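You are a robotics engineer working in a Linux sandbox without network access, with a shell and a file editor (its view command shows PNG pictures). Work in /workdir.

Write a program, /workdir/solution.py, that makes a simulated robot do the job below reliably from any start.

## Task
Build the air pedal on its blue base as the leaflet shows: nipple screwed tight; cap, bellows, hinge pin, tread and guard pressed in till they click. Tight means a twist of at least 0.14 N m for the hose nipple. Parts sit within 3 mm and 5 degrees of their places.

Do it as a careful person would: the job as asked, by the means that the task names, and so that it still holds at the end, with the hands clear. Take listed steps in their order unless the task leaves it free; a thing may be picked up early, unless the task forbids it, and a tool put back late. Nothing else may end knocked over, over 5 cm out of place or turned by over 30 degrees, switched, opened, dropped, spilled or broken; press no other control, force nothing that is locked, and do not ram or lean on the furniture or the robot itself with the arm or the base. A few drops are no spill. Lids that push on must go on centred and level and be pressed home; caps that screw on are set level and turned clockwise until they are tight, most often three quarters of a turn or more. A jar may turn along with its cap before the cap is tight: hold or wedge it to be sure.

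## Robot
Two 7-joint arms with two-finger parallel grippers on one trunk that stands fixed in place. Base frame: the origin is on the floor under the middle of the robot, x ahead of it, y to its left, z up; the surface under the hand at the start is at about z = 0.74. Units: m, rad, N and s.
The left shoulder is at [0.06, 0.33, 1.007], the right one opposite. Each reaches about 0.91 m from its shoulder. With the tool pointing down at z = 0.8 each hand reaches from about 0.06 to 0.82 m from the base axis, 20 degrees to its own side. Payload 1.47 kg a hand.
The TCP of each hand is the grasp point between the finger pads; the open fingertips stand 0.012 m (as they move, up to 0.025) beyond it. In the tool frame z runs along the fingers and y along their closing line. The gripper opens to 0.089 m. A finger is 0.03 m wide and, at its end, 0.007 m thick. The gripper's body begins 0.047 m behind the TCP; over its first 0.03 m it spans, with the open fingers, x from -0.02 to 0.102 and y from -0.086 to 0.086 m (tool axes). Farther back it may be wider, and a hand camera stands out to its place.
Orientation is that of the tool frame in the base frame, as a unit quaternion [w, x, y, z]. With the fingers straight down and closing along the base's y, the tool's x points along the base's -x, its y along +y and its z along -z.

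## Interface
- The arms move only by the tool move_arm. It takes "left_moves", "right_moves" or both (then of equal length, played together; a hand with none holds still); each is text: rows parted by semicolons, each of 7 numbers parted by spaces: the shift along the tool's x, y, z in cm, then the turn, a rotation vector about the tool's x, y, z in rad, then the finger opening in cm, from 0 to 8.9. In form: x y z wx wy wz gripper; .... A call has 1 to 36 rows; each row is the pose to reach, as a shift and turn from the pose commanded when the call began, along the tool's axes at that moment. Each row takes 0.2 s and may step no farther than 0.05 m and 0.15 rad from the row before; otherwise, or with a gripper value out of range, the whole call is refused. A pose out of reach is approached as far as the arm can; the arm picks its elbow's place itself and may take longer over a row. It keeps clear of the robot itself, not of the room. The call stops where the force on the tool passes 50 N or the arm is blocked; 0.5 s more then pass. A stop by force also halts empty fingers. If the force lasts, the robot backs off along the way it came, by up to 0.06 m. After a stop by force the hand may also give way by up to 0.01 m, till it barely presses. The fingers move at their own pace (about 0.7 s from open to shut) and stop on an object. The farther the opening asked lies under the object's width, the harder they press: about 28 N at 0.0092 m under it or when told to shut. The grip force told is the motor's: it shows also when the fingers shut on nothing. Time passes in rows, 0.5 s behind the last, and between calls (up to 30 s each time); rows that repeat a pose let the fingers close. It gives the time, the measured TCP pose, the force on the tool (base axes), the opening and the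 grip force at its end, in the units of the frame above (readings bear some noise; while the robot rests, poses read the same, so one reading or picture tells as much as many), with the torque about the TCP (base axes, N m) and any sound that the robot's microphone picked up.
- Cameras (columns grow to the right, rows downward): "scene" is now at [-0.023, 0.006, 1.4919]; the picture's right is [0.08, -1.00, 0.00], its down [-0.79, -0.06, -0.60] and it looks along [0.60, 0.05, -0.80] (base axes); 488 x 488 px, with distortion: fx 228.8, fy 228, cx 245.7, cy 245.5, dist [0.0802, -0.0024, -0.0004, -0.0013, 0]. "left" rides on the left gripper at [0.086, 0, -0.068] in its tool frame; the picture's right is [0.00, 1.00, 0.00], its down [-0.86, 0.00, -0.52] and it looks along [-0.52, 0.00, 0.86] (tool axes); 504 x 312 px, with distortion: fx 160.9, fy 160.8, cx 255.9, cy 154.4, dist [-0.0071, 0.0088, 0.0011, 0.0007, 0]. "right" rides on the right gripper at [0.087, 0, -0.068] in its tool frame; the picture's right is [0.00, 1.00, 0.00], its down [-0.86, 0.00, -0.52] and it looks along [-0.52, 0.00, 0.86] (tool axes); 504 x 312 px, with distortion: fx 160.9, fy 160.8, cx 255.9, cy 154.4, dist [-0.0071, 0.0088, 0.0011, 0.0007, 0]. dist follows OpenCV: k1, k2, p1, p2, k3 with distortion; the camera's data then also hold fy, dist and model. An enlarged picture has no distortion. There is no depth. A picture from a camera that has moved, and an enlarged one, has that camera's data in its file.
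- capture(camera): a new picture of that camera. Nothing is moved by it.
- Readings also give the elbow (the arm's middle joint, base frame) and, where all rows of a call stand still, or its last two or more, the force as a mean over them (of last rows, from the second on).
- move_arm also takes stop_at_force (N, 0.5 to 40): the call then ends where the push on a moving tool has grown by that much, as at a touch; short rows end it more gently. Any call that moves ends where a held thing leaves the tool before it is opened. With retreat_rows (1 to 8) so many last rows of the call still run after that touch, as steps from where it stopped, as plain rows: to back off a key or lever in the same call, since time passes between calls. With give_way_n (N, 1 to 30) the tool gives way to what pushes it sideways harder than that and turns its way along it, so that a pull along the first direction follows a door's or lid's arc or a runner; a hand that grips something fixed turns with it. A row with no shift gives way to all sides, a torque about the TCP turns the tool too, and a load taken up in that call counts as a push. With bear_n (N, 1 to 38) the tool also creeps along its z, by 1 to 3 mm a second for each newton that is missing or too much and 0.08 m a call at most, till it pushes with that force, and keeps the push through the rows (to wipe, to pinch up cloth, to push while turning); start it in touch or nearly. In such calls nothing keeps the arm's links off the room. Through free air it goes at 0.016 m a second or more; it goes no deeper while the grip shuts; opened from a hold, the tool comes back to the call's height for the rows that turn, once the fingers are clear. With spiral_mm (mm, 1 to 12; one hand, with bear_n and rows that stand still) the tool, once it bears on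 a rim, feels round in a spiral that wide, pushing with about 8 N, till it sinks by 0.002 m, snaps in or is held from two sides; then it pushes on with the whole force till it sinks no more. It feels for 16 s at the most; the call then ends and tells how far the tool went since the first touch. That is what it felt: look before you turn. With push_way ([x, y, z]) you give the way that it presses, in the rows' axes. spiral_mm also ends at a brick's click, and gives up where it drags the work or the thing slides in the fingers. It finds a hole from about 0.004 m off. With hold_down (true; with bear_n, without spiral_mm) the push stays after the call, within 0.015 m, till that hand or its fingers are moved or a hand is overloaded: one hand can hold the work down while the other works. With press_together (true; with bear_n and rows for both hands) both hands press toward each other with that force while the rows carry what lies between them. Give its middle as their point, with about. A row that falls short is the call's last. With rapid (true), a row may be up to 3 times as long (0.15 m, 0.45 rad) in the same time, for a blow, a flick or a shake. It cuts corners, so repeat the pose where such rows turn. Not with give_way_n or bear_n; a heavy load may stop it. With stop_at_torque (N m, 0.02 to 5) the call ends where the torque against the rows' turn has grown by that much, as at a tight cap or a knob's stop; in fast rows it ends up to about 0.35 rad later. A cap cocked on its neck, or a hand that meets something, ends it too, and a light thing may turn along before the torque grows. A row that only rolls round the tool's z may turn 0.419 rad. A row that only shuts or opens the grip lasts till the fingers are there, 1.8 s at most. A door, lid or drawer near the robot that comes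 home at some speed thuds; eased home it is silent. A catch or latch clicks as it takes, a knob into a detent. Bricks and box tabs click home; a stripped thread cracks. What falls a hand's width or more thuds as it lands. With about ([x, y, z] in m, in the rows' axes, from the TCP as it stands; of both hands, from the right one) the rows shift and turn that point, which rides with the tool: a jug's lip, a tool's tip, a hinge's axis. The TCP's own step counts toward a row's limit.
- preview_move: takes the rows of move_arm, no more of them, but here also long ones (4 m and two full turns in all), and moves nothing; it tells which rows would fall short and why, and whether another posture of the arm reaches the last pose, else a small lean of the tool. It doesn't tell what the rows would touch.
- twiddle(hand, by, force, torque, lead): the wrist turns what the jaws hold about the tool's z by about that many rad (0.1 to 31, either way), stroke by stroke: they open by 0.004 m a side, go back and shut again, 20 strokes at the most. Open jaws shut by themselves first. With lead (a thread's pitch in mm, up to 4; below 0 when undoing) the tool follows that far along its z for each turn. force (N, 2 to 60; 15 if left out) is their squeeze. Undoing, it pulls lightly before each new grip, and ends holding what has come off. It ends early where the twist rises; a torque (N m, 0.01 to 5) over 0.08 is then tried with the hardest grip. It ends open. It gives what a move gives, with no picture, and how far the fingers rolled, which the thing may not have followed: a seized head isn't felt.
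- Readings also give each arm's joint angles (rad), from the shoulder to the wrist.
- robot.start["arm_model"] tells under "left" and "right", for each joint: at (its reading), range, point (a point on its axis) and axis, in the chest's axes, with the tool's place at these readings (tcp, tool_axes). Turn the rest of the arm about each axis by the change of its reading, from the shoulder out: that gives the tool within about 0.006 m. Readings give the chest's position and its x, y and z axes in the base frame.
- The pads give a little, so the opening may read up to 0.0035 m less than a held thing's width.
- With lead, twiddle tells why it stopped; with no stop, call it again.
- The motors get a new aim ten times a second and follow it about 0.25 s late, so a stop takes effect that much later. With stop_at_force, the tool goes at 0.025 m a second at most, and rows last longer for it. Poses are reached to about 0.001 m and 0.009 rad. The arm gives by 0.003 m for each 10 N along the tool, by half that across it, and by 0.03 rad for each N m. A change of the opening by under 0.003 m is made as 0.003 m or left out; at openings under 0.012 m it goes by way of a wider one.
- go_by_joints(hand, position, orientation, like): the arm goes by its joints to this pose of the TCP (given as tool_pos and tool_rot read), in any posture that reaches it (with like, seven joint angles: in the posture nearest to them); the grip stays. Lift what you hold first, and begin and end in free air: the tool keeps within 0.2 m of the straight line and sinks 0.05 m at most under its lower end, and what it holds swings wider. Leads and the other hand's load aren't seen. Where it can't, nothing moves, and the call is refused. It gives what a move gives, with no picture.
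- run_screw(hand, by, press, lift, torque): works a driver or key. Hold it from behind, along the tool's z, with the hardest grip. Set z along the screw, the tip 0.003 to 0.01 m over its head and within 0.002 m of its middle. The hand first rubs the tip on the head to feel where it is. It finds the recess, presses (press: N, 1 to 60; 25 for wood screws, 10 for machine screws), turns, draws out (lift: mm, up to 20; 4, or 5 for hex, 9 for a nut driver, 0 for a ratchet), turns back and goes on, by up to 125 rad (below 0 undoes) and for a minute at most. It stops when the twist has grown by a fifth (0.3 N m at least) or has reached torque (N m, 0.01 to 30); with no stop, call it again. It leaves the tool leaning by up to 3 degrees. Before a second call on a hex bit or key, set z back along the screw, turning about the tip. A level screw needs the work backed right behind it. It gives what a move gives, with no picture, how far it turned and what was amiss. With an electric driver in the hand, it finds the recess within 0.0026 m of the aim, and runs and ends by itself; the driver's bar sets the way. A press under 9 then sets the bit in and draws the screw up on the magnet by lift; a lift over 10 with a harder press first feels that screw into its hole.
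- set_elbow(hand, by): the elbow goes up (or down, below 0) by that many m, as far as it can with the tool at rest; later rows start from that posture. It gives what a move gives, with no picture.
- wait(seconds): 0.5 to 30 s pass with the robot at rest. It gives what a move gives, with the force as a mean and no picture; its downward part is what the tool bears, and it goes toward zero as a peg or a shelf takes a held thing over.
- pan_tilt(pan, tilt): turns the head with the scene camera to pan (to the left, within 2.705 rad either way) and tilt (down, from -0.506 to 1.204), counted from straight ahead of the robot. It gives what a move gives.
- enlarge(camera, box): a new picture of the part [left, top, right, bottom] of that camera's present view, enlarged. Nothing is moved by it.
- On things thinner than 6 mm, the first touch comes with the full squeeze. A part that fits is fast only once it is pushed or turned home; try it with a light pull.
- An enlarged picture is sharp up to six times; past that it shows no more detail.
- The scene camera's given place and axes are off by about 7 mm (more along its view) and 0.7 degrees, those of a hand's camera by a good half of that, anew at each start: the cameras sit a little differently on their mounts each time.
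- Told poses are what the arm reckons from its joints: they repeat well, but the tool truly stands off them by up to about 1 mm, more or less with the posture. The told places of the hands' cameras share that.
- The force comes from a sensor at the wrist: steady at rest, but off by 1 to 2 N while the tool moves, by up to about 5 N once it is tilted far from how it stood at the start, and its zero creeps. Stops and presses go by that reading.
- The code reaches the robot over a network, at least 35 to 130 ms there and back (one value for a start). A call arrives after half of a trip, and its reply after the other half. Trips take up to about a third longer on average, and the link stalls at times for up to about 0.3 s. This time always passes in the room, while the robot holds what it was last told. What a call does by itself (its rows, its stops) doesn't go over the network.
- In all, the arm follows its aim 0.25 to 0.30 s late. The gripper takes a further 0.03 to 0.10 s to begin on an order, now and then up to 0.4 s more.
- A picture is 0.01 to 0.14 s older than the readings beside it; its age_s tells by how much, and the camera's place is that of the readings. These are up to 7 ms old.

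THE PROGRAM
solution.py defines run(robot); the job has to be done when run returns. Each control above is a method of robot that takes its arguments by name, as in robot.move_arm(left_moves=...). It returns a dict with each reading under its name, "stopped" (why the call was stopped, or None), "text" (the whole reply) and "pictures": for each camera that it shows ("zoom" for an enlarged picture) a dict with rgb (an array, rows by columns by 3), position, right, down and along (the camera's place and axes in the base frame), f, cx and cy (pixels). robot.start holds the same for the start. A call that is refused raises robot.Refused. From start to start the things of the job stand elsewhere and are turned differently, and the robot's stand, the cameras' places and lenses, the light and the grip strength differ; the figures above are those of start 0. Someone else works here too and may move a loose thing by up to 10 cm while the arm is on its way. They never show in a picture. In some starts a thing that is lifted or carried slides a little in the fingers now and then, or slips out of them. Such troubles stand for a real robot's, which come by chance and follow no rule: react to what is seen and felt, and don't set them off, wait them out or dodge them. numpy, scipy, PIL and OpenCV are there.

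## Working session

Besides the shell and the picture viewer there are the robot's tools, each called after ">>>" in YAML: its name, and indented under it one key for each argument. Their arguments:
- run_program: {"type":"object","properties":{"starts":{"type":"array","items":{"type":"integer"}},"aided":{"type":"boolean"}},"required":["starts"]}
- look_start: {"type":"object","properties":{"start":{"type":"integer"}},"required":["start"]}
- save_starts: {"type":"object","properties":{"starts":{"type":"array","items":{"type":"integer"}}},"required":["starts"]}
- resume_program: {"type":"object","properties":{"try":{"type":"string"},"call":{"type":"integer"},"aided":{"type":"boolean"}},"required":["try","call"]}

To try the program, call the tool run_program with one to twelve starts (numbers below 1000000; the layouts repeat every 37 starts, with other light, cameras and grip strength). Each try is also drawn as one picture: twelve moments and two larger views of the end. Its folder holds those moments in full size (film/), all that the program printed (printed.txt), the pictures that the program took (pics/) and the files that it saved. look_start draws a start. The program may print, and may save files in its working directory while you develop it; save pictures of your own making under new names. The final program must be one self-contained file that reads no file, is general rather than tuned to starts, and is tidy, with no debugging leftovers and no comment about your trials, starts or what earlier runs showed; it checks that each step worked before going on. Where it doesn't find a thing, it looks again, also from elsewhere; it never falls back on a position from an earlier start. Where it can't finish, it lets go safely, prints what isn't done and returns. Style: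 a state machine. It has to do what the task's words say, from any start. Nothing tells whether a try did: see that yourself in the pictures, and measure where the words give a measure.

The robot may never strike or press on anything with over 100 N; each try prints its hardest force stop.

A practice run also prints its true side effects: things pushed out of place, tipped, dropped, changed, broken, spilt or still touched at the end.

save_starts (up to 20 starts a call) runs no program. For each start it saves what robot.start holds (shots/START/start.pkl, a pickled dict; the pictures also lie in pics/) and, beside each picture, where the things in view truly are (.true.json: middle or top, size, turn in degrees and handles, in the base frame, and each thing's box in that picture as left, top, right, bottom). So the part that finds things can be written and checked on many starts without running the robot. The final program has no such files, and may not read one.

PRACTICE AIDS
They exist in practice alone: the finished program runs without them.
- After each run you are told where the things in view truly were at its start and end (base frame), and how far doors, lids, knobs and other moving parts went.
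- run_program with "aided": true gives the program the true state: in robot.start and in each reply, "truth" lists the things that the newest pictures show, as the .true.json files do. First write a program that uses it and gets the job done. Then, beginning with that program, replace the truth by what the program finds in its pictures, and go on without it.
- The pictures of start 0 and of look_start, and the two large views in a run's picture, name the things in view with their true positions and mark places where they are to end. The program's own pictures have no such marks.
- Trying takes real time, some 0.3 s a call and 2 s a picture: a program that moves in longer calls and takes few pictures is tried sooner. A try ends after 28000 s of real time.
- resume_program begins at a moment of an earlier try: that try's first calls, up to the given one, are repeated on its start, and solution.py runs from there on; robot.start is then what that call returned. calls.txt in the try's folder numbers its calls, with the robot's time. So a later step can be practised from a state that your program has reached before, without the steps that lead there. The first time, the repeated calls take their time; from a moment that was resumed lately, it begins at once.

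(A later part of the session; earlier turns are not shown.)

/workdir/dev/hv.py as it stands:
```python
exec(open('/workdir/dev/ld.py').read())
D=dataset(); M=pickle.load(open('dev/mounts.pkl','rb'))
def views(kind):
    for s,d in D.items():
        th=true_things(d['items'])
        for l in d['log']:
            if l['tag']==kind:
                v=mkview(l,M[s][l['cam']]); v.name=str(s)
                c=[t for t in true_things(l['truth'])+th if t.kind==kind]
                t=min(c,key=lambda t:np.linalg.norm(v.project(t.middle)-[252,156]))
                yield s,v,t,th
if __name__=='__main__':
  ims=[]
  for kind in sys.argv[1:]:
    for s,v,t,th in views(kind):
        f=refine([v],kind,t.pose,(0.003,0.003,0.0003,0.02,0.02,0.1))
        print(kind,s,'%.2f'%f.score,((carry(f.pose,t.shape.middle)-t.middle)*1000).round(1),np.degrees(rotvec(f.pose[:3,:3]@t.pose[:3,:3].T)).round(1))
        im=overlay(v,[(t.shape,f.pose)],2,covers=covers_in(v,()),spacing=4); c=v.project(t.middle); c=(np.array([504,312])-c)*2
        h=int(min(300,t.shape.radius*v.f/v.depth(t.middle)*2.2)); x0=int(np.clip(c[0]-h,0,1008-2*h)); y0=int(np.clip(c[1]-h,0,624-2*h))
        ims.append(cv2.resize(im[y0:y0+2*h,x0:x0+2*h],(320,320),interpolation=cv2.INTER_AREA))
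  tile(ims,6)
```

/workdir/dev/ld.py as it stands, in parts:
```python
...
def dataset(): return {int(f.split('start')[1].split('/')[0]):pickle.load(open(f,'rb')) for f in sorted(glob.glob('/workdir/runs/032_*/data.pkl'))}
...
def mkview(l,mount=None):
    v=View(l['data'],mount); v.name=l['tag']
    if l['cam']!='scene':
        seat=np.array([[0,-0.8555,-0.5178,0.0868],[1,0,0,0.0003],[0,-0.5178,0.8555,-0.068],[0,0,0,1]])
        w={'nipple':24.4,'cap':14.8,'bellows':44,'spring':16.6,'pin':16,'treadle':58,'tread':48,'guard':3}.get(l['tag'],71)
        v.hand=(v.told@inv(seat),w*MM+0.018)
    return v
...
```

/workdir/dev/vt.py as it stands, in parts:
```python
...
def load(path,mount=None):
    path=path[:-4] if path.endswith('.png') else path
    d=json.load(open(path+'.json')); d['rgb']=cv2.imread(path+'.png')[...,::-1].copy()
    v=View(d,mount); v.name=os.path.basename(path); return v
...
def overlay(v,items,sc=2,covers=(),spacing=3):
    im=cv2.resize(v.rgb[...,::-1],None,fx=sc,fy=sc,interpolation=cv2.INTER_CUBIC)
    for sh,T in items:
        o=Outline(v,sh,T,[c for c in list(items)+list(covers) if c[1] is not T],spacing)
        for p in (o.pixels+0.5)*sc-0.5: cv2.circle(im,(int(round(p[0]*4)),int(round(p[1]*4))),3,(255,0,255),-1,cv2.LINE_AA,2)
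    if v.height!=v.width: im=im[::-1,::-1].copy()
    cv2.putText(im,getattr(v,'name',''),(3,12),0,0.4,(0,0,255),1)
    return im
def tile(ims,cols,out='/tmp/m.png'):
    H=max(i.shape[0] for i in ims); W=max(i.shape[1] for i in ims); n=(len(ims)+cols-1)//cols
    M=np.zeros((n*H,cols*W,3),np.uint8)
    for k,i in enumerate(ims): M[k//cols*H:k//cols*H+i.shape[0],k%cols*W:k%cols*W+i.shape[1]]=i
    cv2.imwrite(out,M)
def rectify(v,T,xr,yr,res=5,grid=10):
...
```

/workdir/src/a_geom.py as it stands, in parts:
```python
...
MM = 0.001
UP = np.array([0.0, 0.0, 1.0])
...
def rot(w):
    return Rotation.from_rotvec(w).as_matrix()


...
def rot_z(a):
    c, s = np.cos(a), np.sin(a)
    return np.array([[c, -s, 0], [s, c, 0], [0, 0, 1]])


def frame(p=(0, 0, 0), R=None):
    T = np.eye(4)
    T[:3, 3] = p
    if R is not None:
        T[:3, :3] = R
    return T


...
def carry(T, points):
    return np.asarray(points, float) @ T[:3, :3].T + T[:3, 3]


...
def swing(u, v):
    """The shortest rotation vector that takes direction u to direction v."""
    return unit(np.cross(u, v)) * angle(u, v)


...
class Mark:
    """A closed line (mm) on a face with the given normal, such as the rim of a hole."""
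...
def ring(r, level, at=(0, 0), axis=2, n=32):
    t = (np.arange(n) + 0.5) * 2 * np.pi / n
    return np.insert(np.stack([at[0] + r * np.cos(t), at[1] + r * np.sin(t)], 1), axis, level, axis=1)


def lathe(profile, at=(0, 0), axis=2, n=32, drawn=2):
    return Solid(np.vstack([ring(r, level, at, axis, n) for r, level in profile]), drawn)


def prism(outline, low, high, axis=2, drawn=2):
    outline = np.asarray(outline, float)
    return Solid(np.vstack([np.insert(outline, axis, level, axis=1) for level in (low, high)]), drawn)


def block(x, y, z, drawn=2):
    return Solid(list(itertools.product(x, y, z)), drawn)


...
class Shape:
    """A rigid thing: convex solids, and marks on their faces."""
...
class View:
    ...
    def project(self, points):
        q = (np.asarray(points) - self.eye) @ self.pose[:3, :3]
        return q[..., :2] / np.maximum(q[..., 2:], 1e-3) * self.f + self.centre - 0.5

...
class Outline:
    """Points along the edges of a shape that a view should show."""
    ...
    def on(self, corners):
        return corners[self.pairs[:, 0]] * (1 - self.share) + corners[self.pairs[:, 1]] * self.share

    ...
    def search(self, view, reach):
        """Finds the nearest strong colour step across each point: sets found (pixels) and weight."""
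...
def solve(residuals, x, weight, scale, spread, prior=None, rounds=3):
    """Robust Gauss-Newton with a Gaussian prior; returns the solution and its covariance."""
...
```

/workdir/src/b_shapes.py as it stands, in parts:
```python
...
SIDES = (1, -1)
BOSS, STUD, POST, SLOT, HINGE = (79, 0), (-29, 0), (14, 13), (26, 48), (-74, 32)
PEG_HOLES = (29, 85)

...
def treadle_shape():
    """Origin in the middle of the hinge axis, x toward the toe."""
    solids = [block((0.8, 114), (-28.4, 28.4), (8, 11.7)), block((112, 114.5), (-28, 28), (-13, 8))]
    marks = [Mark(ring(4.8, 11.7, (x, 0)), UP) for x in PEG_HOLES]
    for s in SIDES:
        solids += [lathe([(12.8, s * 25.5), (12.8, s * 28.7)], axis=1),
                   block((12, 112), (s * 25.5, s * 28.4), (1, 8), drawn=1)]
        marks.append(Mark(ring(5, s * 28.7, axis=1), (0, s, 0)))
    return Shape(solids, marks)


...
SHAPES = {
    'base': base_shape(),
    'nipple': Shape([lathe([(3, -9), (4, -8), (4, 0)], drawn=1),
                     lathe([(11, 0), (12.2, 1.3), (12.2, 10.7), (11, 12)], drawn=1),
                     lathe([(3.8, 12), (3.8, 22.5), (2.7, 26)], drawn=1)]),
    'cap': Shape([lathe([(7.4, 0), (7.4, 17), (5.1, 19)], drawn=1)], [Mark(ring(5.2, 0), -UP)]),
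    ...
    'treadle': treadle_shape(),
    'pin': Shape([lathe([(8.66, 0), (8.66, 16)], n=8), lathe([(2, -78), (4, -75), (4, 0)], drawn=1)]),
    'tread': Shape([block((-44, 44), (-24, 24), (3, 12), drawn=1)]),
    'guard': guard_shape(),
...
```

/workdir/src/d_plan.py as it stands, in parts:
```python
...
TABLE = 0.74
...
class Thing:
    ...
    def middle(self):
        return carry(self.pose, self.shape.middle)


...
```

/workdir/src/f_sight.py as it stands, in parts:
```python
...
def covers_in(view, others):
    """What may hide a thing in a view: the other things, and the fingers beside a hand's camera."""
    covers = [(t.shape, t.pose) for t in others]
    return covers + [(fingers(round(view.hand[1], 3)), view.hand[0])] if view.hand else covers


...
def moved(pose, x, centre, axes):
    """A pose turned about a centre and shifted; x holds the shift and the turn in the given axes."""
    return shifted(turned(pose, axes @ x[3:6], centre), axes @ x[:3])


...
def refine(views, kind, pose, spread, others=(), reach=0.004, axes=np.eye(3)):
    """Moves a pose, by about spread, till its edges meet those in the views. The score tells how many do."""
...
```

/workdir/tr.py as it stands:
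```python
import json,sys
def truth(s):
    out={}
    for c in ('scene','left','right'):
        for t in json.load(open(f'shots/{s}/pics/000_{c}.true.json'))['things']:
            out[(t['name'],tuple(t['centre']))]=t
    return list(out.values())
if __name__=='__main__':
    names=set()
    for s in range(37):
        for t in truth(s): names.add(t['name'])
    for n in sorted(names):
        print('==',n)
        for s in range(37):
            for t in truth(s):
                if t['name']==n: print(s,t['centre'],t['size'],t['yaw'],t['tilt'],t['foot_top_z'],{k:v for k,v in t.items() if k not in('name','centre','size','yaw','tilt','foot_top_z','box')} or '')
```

View /tmp/m.png

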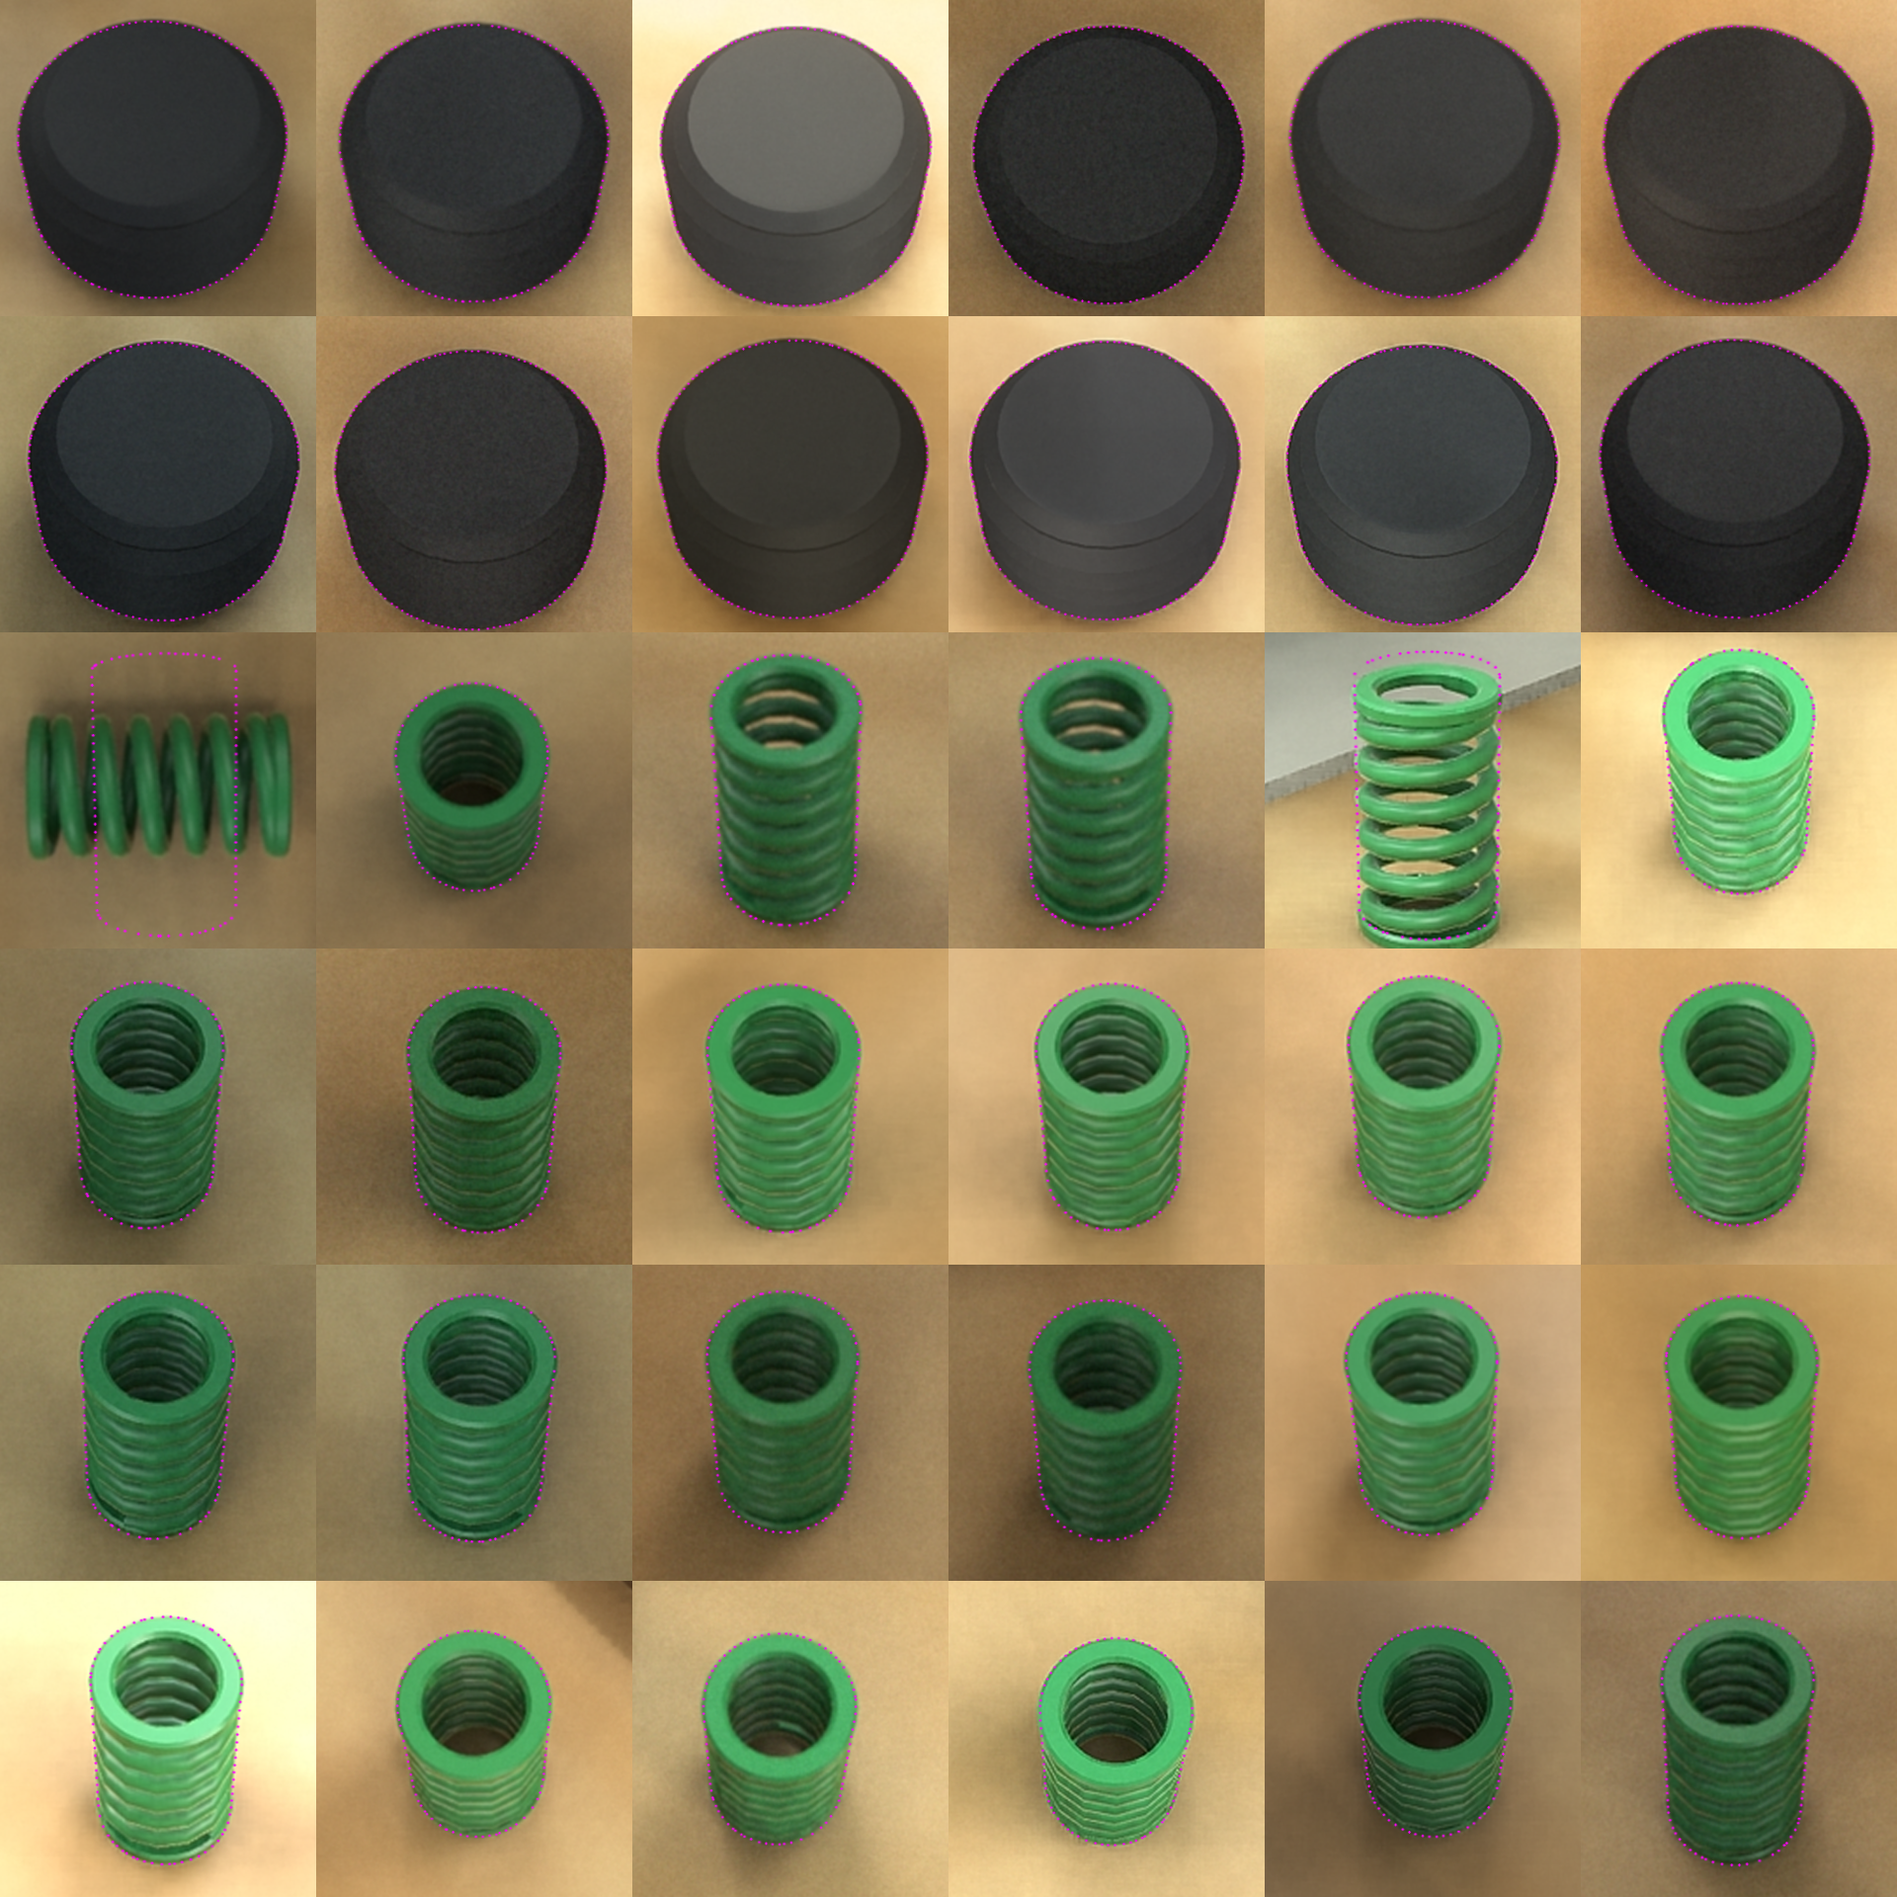

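```bash
cd /workdir; sed -i 's/(320,320)/(480,480)/; s/tile(ims,6)/tile(ims[::2],4)/; s/(0.003,0.003,0.0003,0.02,0.02,0.1)/(0.003,0.003,0.002,0.02,0.02,0.1) if kind!="tread" else (0.003,0.003,0.005,0.2,0.2,0.1),reach=0.006/' dev/hv.py; python3 dev/hv.py treadle tread guard| awk '{printf "%s; ", $0} END {print ""}'
```

```text
treadle 3701 0.71 [ 0.4 -0.3  2. ] [-0.2 -0.   0.3]; treadle 3702 0.83 [ 0.4 -0.4  2.8] [ 0.  -0.3  0.2]; treadle 3707 0.69 [-0.2 -1.7  1. ] [ 0.1 -0.1 -0.7]; treadle 3709 0.72 [0.3 0.5 0.3] [-0.3  0.4  0.5]; treadle 3712 0.63 [ 0.6 -0.3  1.9] [-0.2 -0.8 -0.1]; treadle 3717 0.65 [-0.  -0.5  1.6] [0.6 0.  0.1]; treadle 3721 0.69 [ 2.2 -0.   1.6] [-0.2 -0.6 -0.3]; treadle 3723 0.71 [-0.7  0.2  1.8] [0.3 0.1 0.3]; treadle 3728 0.72 [-0.7  1.   0.7] [-0.1  0.2 -0.5]; treadle 3733 0.71 [0.9 0.3 0.1] [-0.1  0.5 -0.2]; treadle 3736 0.67 [0.3 0.7 2.2] [0.8 0.2 0.4]; tread 3701 0.89 [ 0.5  1.4 -3.4] [-10.9   1.6  -0.1]; tread 3702 0.94 [-2.1  0.2 -3.9] [ -3.9 -12.8   0. ]; tread 3707 0.93 [-0.3 -0.5 -2.6] [14.8  8.3 -1.9]; tread 3709 0.97 [ 0.5  1.9 -2.6] [-1.  -0.3  0.2]; tread 3710 0.85 [-1.   0.2 -3.4] [ 0.5 17.2  0. ]; tread 3712 0.91 [ 0.9  0.4 -2.4] [-0.1 -0.1  0.6]; tread 3717 0.61 [-2.3 -3.6 -4.7] [-10.1  -7.   -0.4]; tread 3723 0.92 [-0.1 -0.5 -2.1] [-16.7  -1.6  -0.4]; tread 3728 0.97 [-0.2 -1.  -2.5] [ 1.2  0.1 -0.7]; tread 3733 0.96 [ 1.3 -1.1 -3.5] [-0.3  0.1  0.3]; tread 3736 0.65 [-0.2 -0.6 -1.9] [-9.2 -3.2  0.8]; guard 3701 0.79 [ 0.3 -0.7 -0.4] [0.  0.2 0.3]; guard 3702 0.83 [-1.  -0.4 -0.6] [ 0.1 -0.1  0.2]; guard 3707 0.90 [-1.  -1.2 -0.4] [-0.3  0.2 -0.7]; guard 3709 0.78 [ 1.1 -0.2 -0.1] [ 0.1 -0.   0.4]; guard 3710 0.84 [-0.8 -0.4  0.3] [-0.2  0.2  0.1]; guard 3712 0.87 [ 0.2  0.2 -0.3] [-0.5  0.1  0.6]; guard 3717 0.76 [ 0.9  0.  -0.3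] [ 0.1  0.1 -0.4]; guard 3721 0.76 [ 0.8  1.1 -1. ] [ 0.2 -0.1  0.6]; guard 3723 0.85 [-0.5 -0.1 -0.6] [-0.2 -0.2  0.6]; guard 3728 0.82 [ 0.6 -0.2  0.6] [-0.1  0.1 -0. ]; guard 3733 0.89 [ 0.1  0.3 -0.2] [-0.1 -0.2 -0.3]; 
```

View /tmp/m.png

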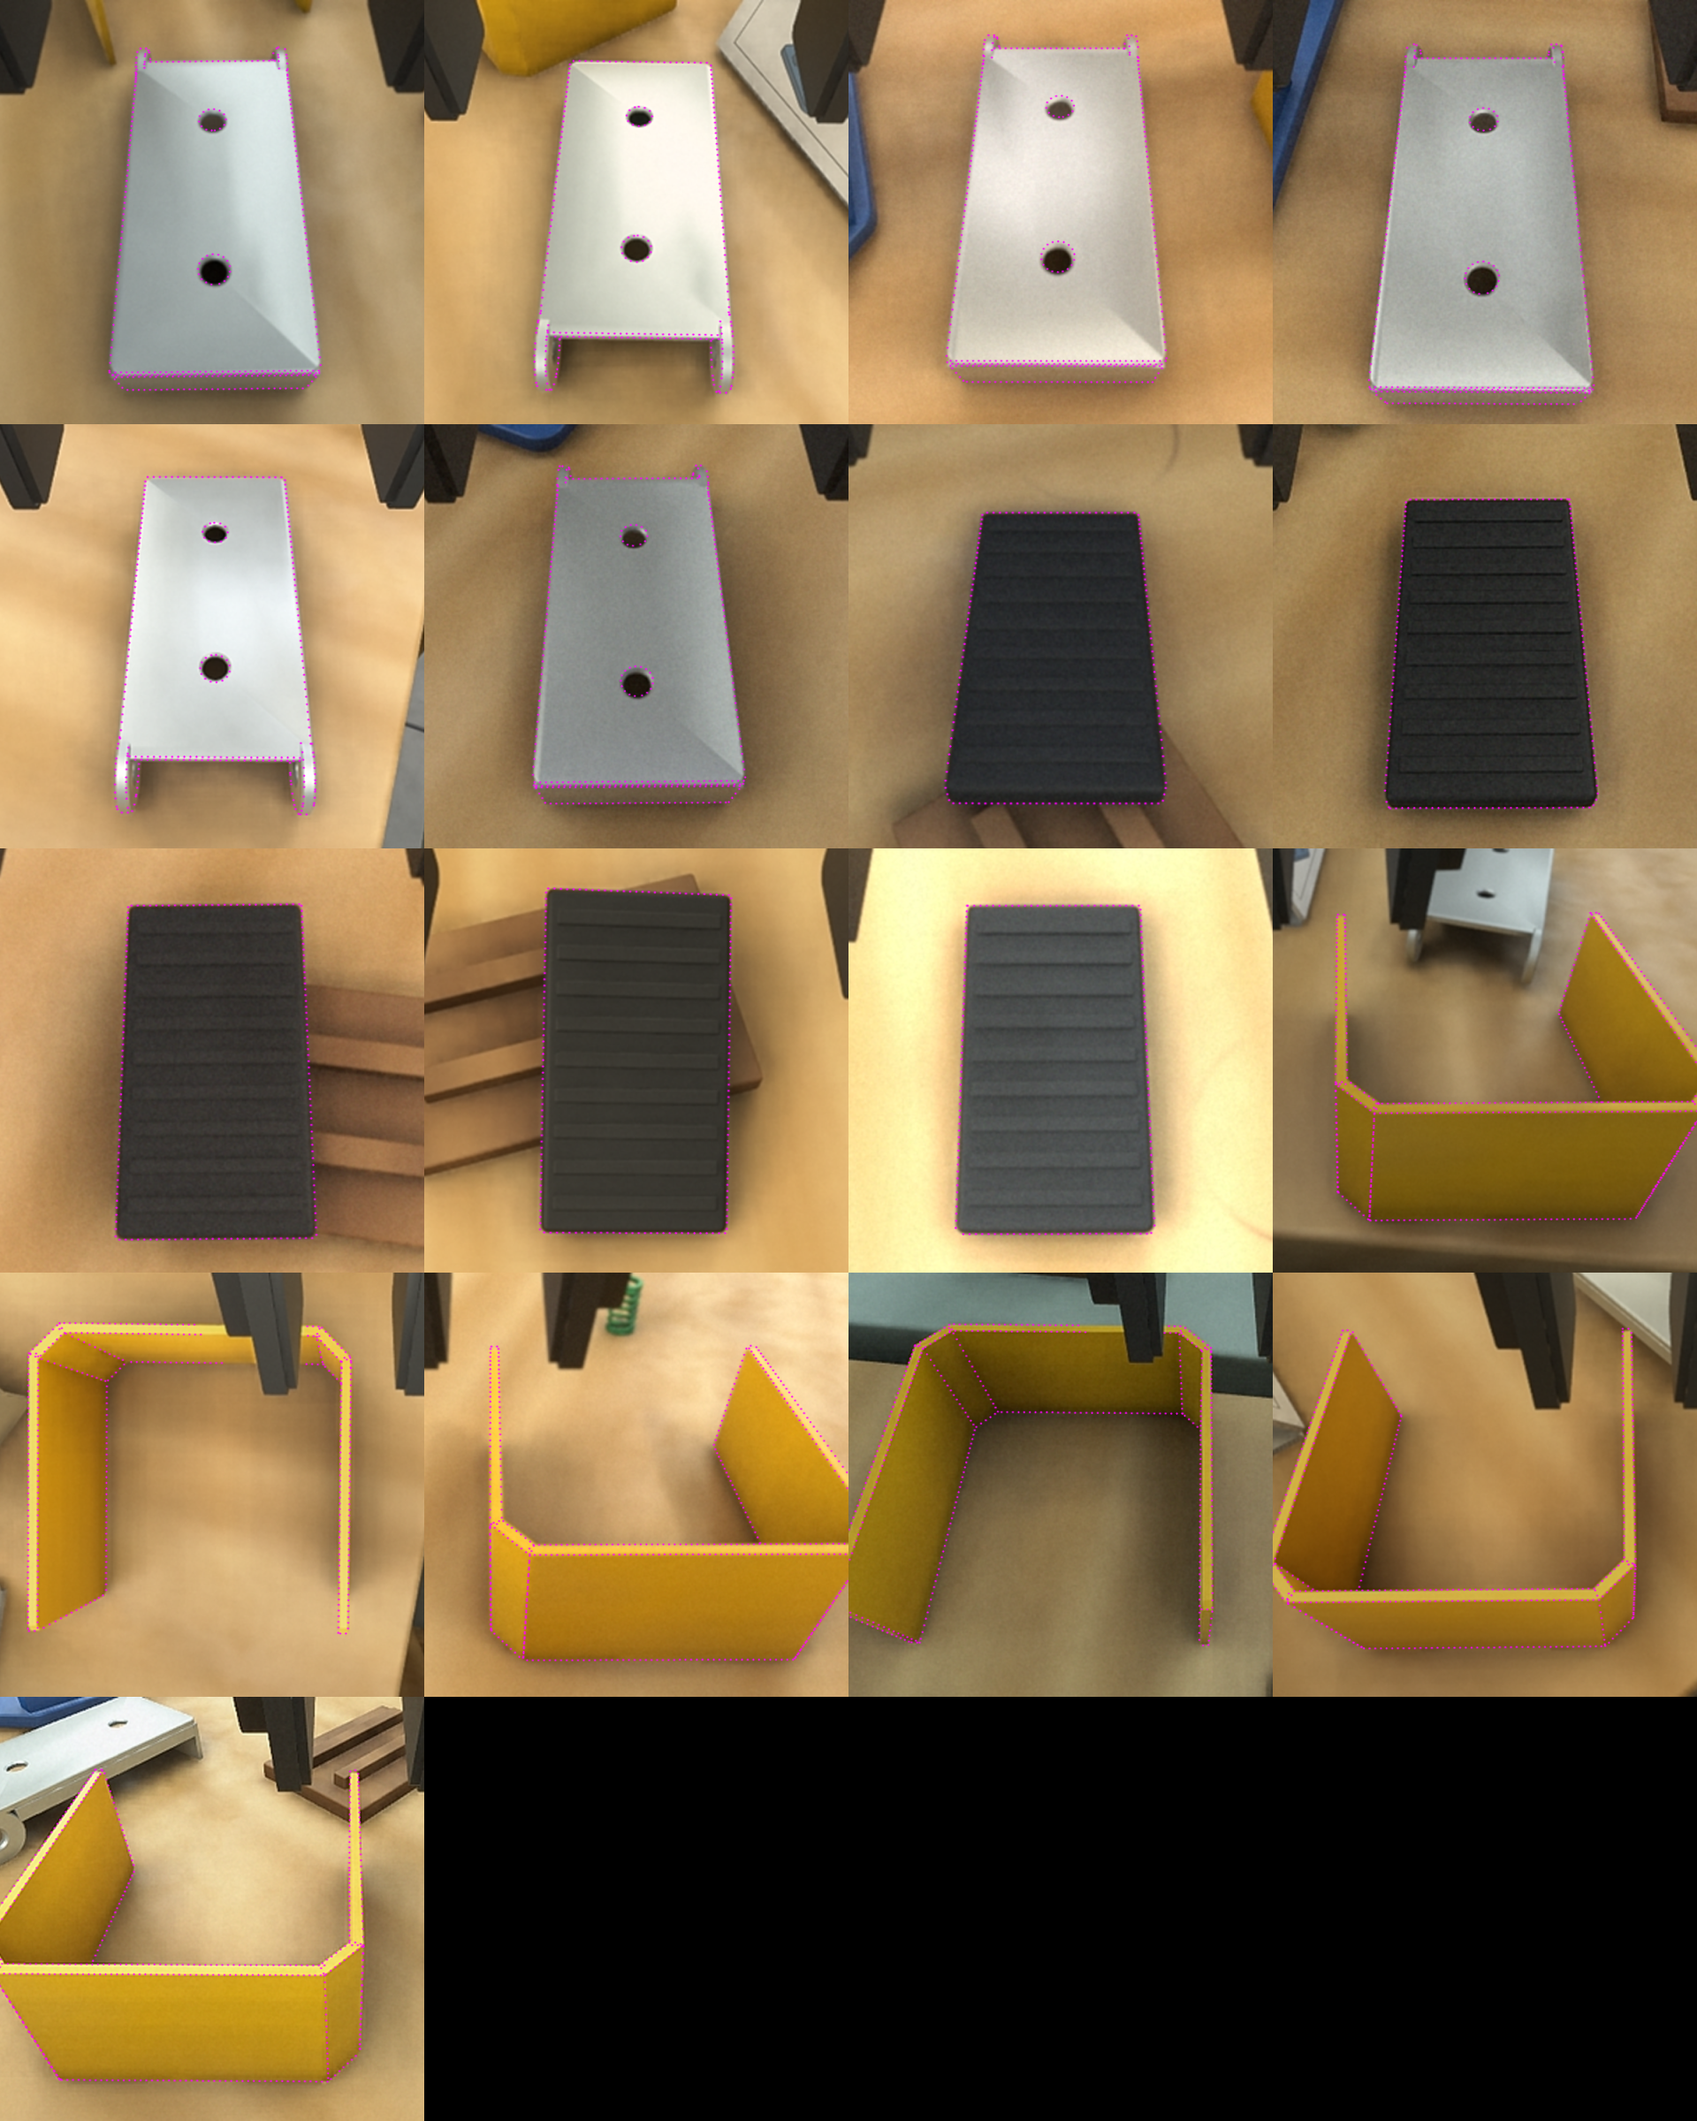

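```bash
cd /workdir; cat > dev/pf2.py <<'E'
exec(open('/workdir/dev/hv.py').read().split("if __name__")[0])
def pf(kind,build,P,sd,vs=None,tilt=0.004):
    vs=vs or list(views(kind)); names=list(P); n=len(names); x=np.zeros(n+6*len(vs)); cache={}
    poses=[refine([v],kind,t.pose,(0.003,0.003,0.002,0.02,0.02,0.1) if kind!='tread' else (0.003,0.003,0.005,0.2,0.2,0.1),reach=0.006).pose for s,v,t,th in vs]
    poses=[frame(p[:3,3],p[:3,:3] if kind=='tread' else rot(swing(p[:3,:3]@t.pose[2,:3],UP))@p[:3,:3]) for p,(s,v,t,th) in zip(poses,vs)]
    for p,(s,v,t,th) in zip(poses,vs): p[2,3]+=t.middle[2]-carry(p,t.shape.middle)[2]
    spread=np.r_[[sd.get(k,1.5)*MM for k in names],[0.003,0.003,0.0006,tilt,tilt,0.05]*len(vs)]
    def shape(x):
        k=tuple(x[:n])
        if k not in cache: cache[k]=build(**{a:P[a]+x[i]*1000 for i,a in enumerate(names)})
        return cache[k]
    def pose(x,i): return moved(poses[i],x[n+6*i:n+6*i+6],carry(poses[i],SHAPES[kind].middle),np.eye(3))
    for reach in (8,6,4,3,2,2):
        os_=[Outline(v,shape(x),pose(x,i),covers_in(v,()),4) for i,(s,v,t,th) in enumerate(vs)]
        for o,q in zip(os_,vs): o.search(q[1],reach)
        def res(x): return np.concatenate([np.sum((q[1].project(carry(pose(x,i),o.on(shape(x).corners)))-o.found)*o.normals,1) for i,(q,o) in enumerate(zip(vs,os_))])
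        w=np.concatenate([o.weight for o in os_]); x,C=solve(res,x,w/4,max(0.7,reach/3),spread)
    print(kind,{a:round(float(P[a]+x[i]*1000),2) for i,a in enumerate(names)},'score',np.mean(w/(1+res(x)**2)).round(2),'dz',(x[n+2::6]*1000).round(1))
    return shape(x),[(q[1],pose(x,i)) for i,q in enumerate(vs)]
def tr(x0,x1,w,z1,z0,tx,tw,r,e0,e1,h1,h2,hr):
    solids=[block((x0,x1),(-w,w),(z0,z1)),block((tx-2.5,tx),(-tw,tw),(-13,z0),drawn=1)]
    marks=[Mark(ring(hr,z1,(x,0)),UP) for x in (h1,h2)]
    for s in SIDES: solids+=[lathe([(r,s*e0),(r,s*e1)],axis=1)]
    return Shape(solids,marks)
def td(l,w,z0,z1): return Shape([block((-l,l),(-w,w),(z0,z1),drawn=1)])
def gd(d,o,t,h,c): 
    solids=[block((-d,d),(-o+c,o-c),(h-t,h))]
    for s in SIDES: solids+=[block((-d,d),(s*(o-t),s*o),(0,h-c)),prism([(s*o,h-c),(s*(o-c),h),(s*(o-c-1.3),h-t),(s*(o-t),h-c-1.3)],-d,d,axis=0)]
    return Shape(solids)
def pn(R,h,r,L,c,rt): return Shape([lathe([(R,0),(R,h)],n=8),lathe([(rt,-L),(r,-L+c),(r,0)],drawn=1)])
if __name__=='__main__':
    sh,l=pf('treadle',tr,dict(x0=0.8,x1=114,w=28.4,z1=12.5,z0=9,tx=114.5,tw=28,r=12.8,e0=25.5,e1=28.7,h1=29,h2=85,hr=4.8),{})
    ims=[overlay(v,[(sh,p)],2,spacing=4)[:,250:750] for v,p in l[1:9:2]]
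    pf('tread',td,dict(l=44,w=24,z0=3,z1=10),dict(l=0.3,w=0.3),tilt=0.05)
    sh,l=pf('pin',pn,dict(R=8.66,h=16,r=4,L=78,c=3,rt=2),{})
    ims+=[overlay(v,[(sh,p)],2,spacing=4)[:,250:750] for v,p in l[1:9:2]]
    tile(ims,4)
E
python3 dev/pf2.py
```

```text
treadle {'x0': -0.53, 'x1': 114.36, 'w': 28.86, 'z1': 11.65, 'z0': 11.64, 'tx': 114.4, 'tw': 28.37, 'r': 13.3, 'e0': 25.23, 'e1': 28.6, 'h1': 29.33, 'h2': 85.34, 'hr': 4.19} score 0.71 dz [ 0.2  0.4  0.  -0.  -0.  -0.2 -0.1 -0.  -0.2 -0.2  0.2]
tread {'l': 43.99, 'w': 23.91, 'z0': 2.76, 'z1': 9.71} score 0.9 dz [-0.2 -0.4 -0.   0.2 -0.1  0.2 -0.1  0.2  0.2 -0.4  0.3]
pin {'R': 8.72, 'h': 15.14, 'r': 3.3, 'L': 78.44, 'c': 2.76, 'rt': 2.18} score 0.69 dz [-0.  -0.1 -0.  -0.1 -0.  -0.  -0.1 -0.   0.   0.1 -0. ]
```

View /tmp/m.png

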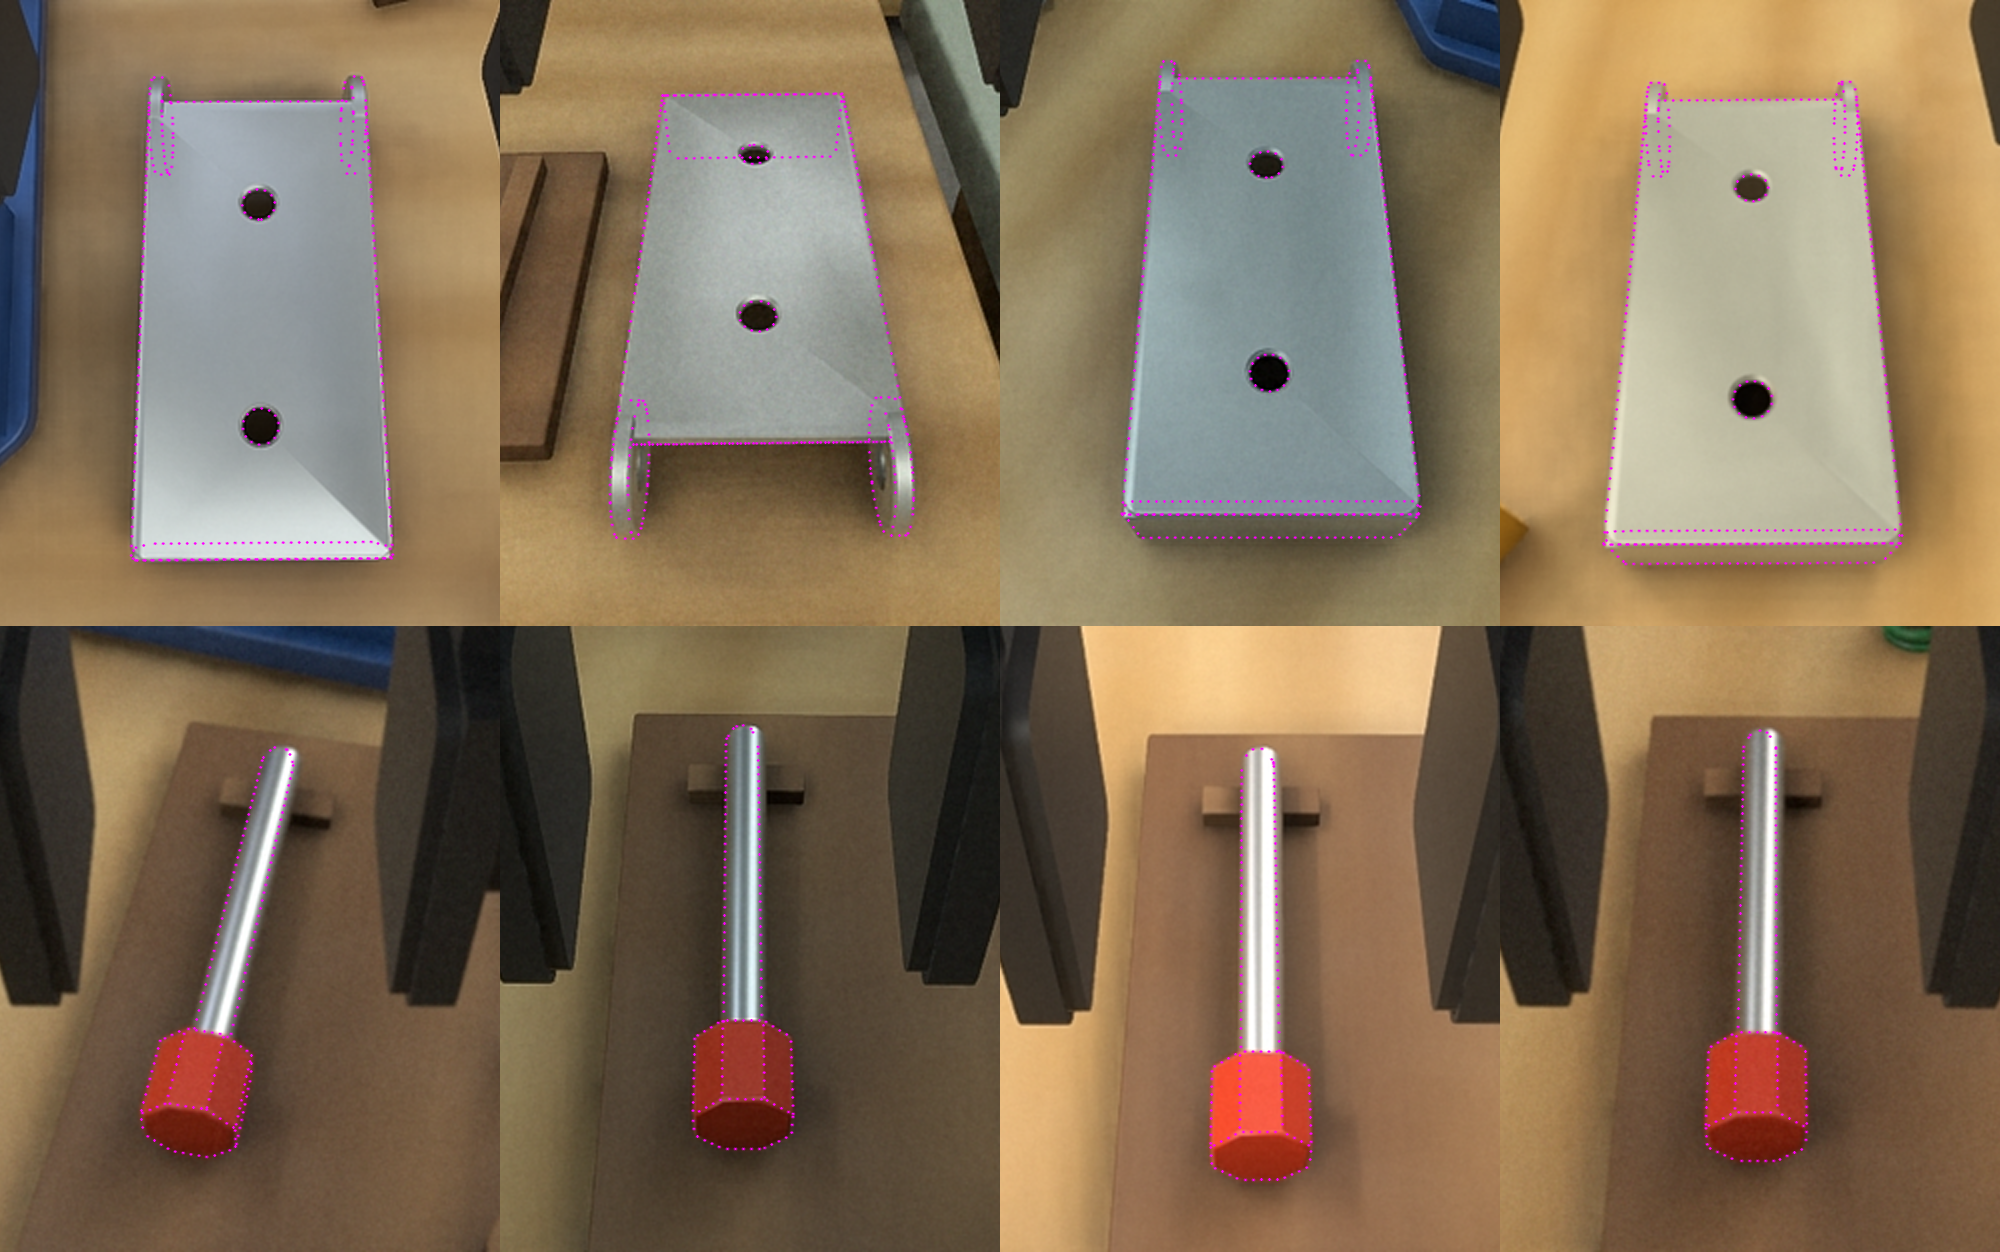

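```bash
cd /workdir; python3 - <<'E'
p='src/b_shapes.py'; s=open(p).read()
s=s.replace("PEG_HOLES = (29, 85)","PEG_HOLES = (29.3, 85.3)")
s=s.replace("""[block((0.8, 114), (-28.4, 28.4), (8, 11.7)), block((112, 114.5), (-28, 28), (-13, 8))]""","""[block((0, 114.4), (-28.9, 28.9), (8.5, 11.7), drawn=1),
              block((111.9, 114.4), (-28.4, 28.4), (-13, 8.5), drawn=1)]""")
s=s.replace("ring(4.8, 11.7, (x, 0))","ring(4.2, 11.7, (x, 0))")
s=s.replace("lathe([(12.8, s * 25.5), (12.8, s * 28.7)], axis=1)","lathe([(13.1, s * 25.3), (13.1, s * 28.7)], axis=1)")
s=s.replace("block((12, 112), (s * 25.5, s * 28.4), (1, 8), drawn=1)","block((12, 112), (s * 25.5, s * 28.7), (1, 8.5), drawn=1)")
s=s.replace("lathe([(8.66, 0), (8.66, 16)], n=8), lathe([(2, -78), (4, -75), (4, 0)], drawn=1)","lathe([(8.7, 0), (8.7, 15.3)], n=8), lathe([(2.2, -78.4), (3.6, -75.6), (3.6, 0)], drawn=1)")
s=s.replace("(-24, 24), (3, 12), drawn=1","(-24, 24), (2.8, 9.8), drawn=1")
open(p,'w').write(s)
E
cat > /tmp/c.py <<'E'
exec(open('/workdir/dev/ld.py').read())
D=dataset(); M=pickle.load(open('dev/mounts.pkl','rb'))
ims=[]
for s in (3707,3721):
    d=D[s]; items=d['items']+[t for l in d['log'] for t in (l['truth'] or [])]
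    L=[t for t in items if 'leaflet' in t['name'] or 'sheet' in t['name']]; print({(t['name'],tuple(t['centre']),tuple(t['size']),t['yaw'],t['tilt']) for t in L})
    f=glob.glob(f'runs/032_start{s}/pics/*scene.png'); f.sort(); print(f)
    im=cv2.imread(f[-1]); ims.append(cv2.resize(im[40:300,100:400],None,fx=3,fy=3,interpolation=cv2.INTER_CUBIC))
    v=mkview(d['log'][1],M[s]['scene']); ims.append(rectify(v,frame((0,0,TABLE),rot_z(-np.pi/2))@frame(R=np.eye(3)),(-330,330),(700,1000),1.4,50))
tile(ims,2)
E
python3 /tmp/c.py
```

```text
{('leaflet', (0.875, -0.039, 0.873), (0.42, 0.193, 0.265), -89.0, 0)}
['runs/032_start3707/pics/000_scene.png', 'runs/032_start3707/pics/006_scene.png']
{('leaflet', (0.841, -0.224, 0.873), (0.42, 0.193, 0.265), -89.0, 0)}
['runs/032_start3721/pics/000_scene.png', 'runs/032_start3721/pics/005_scene.png']
```

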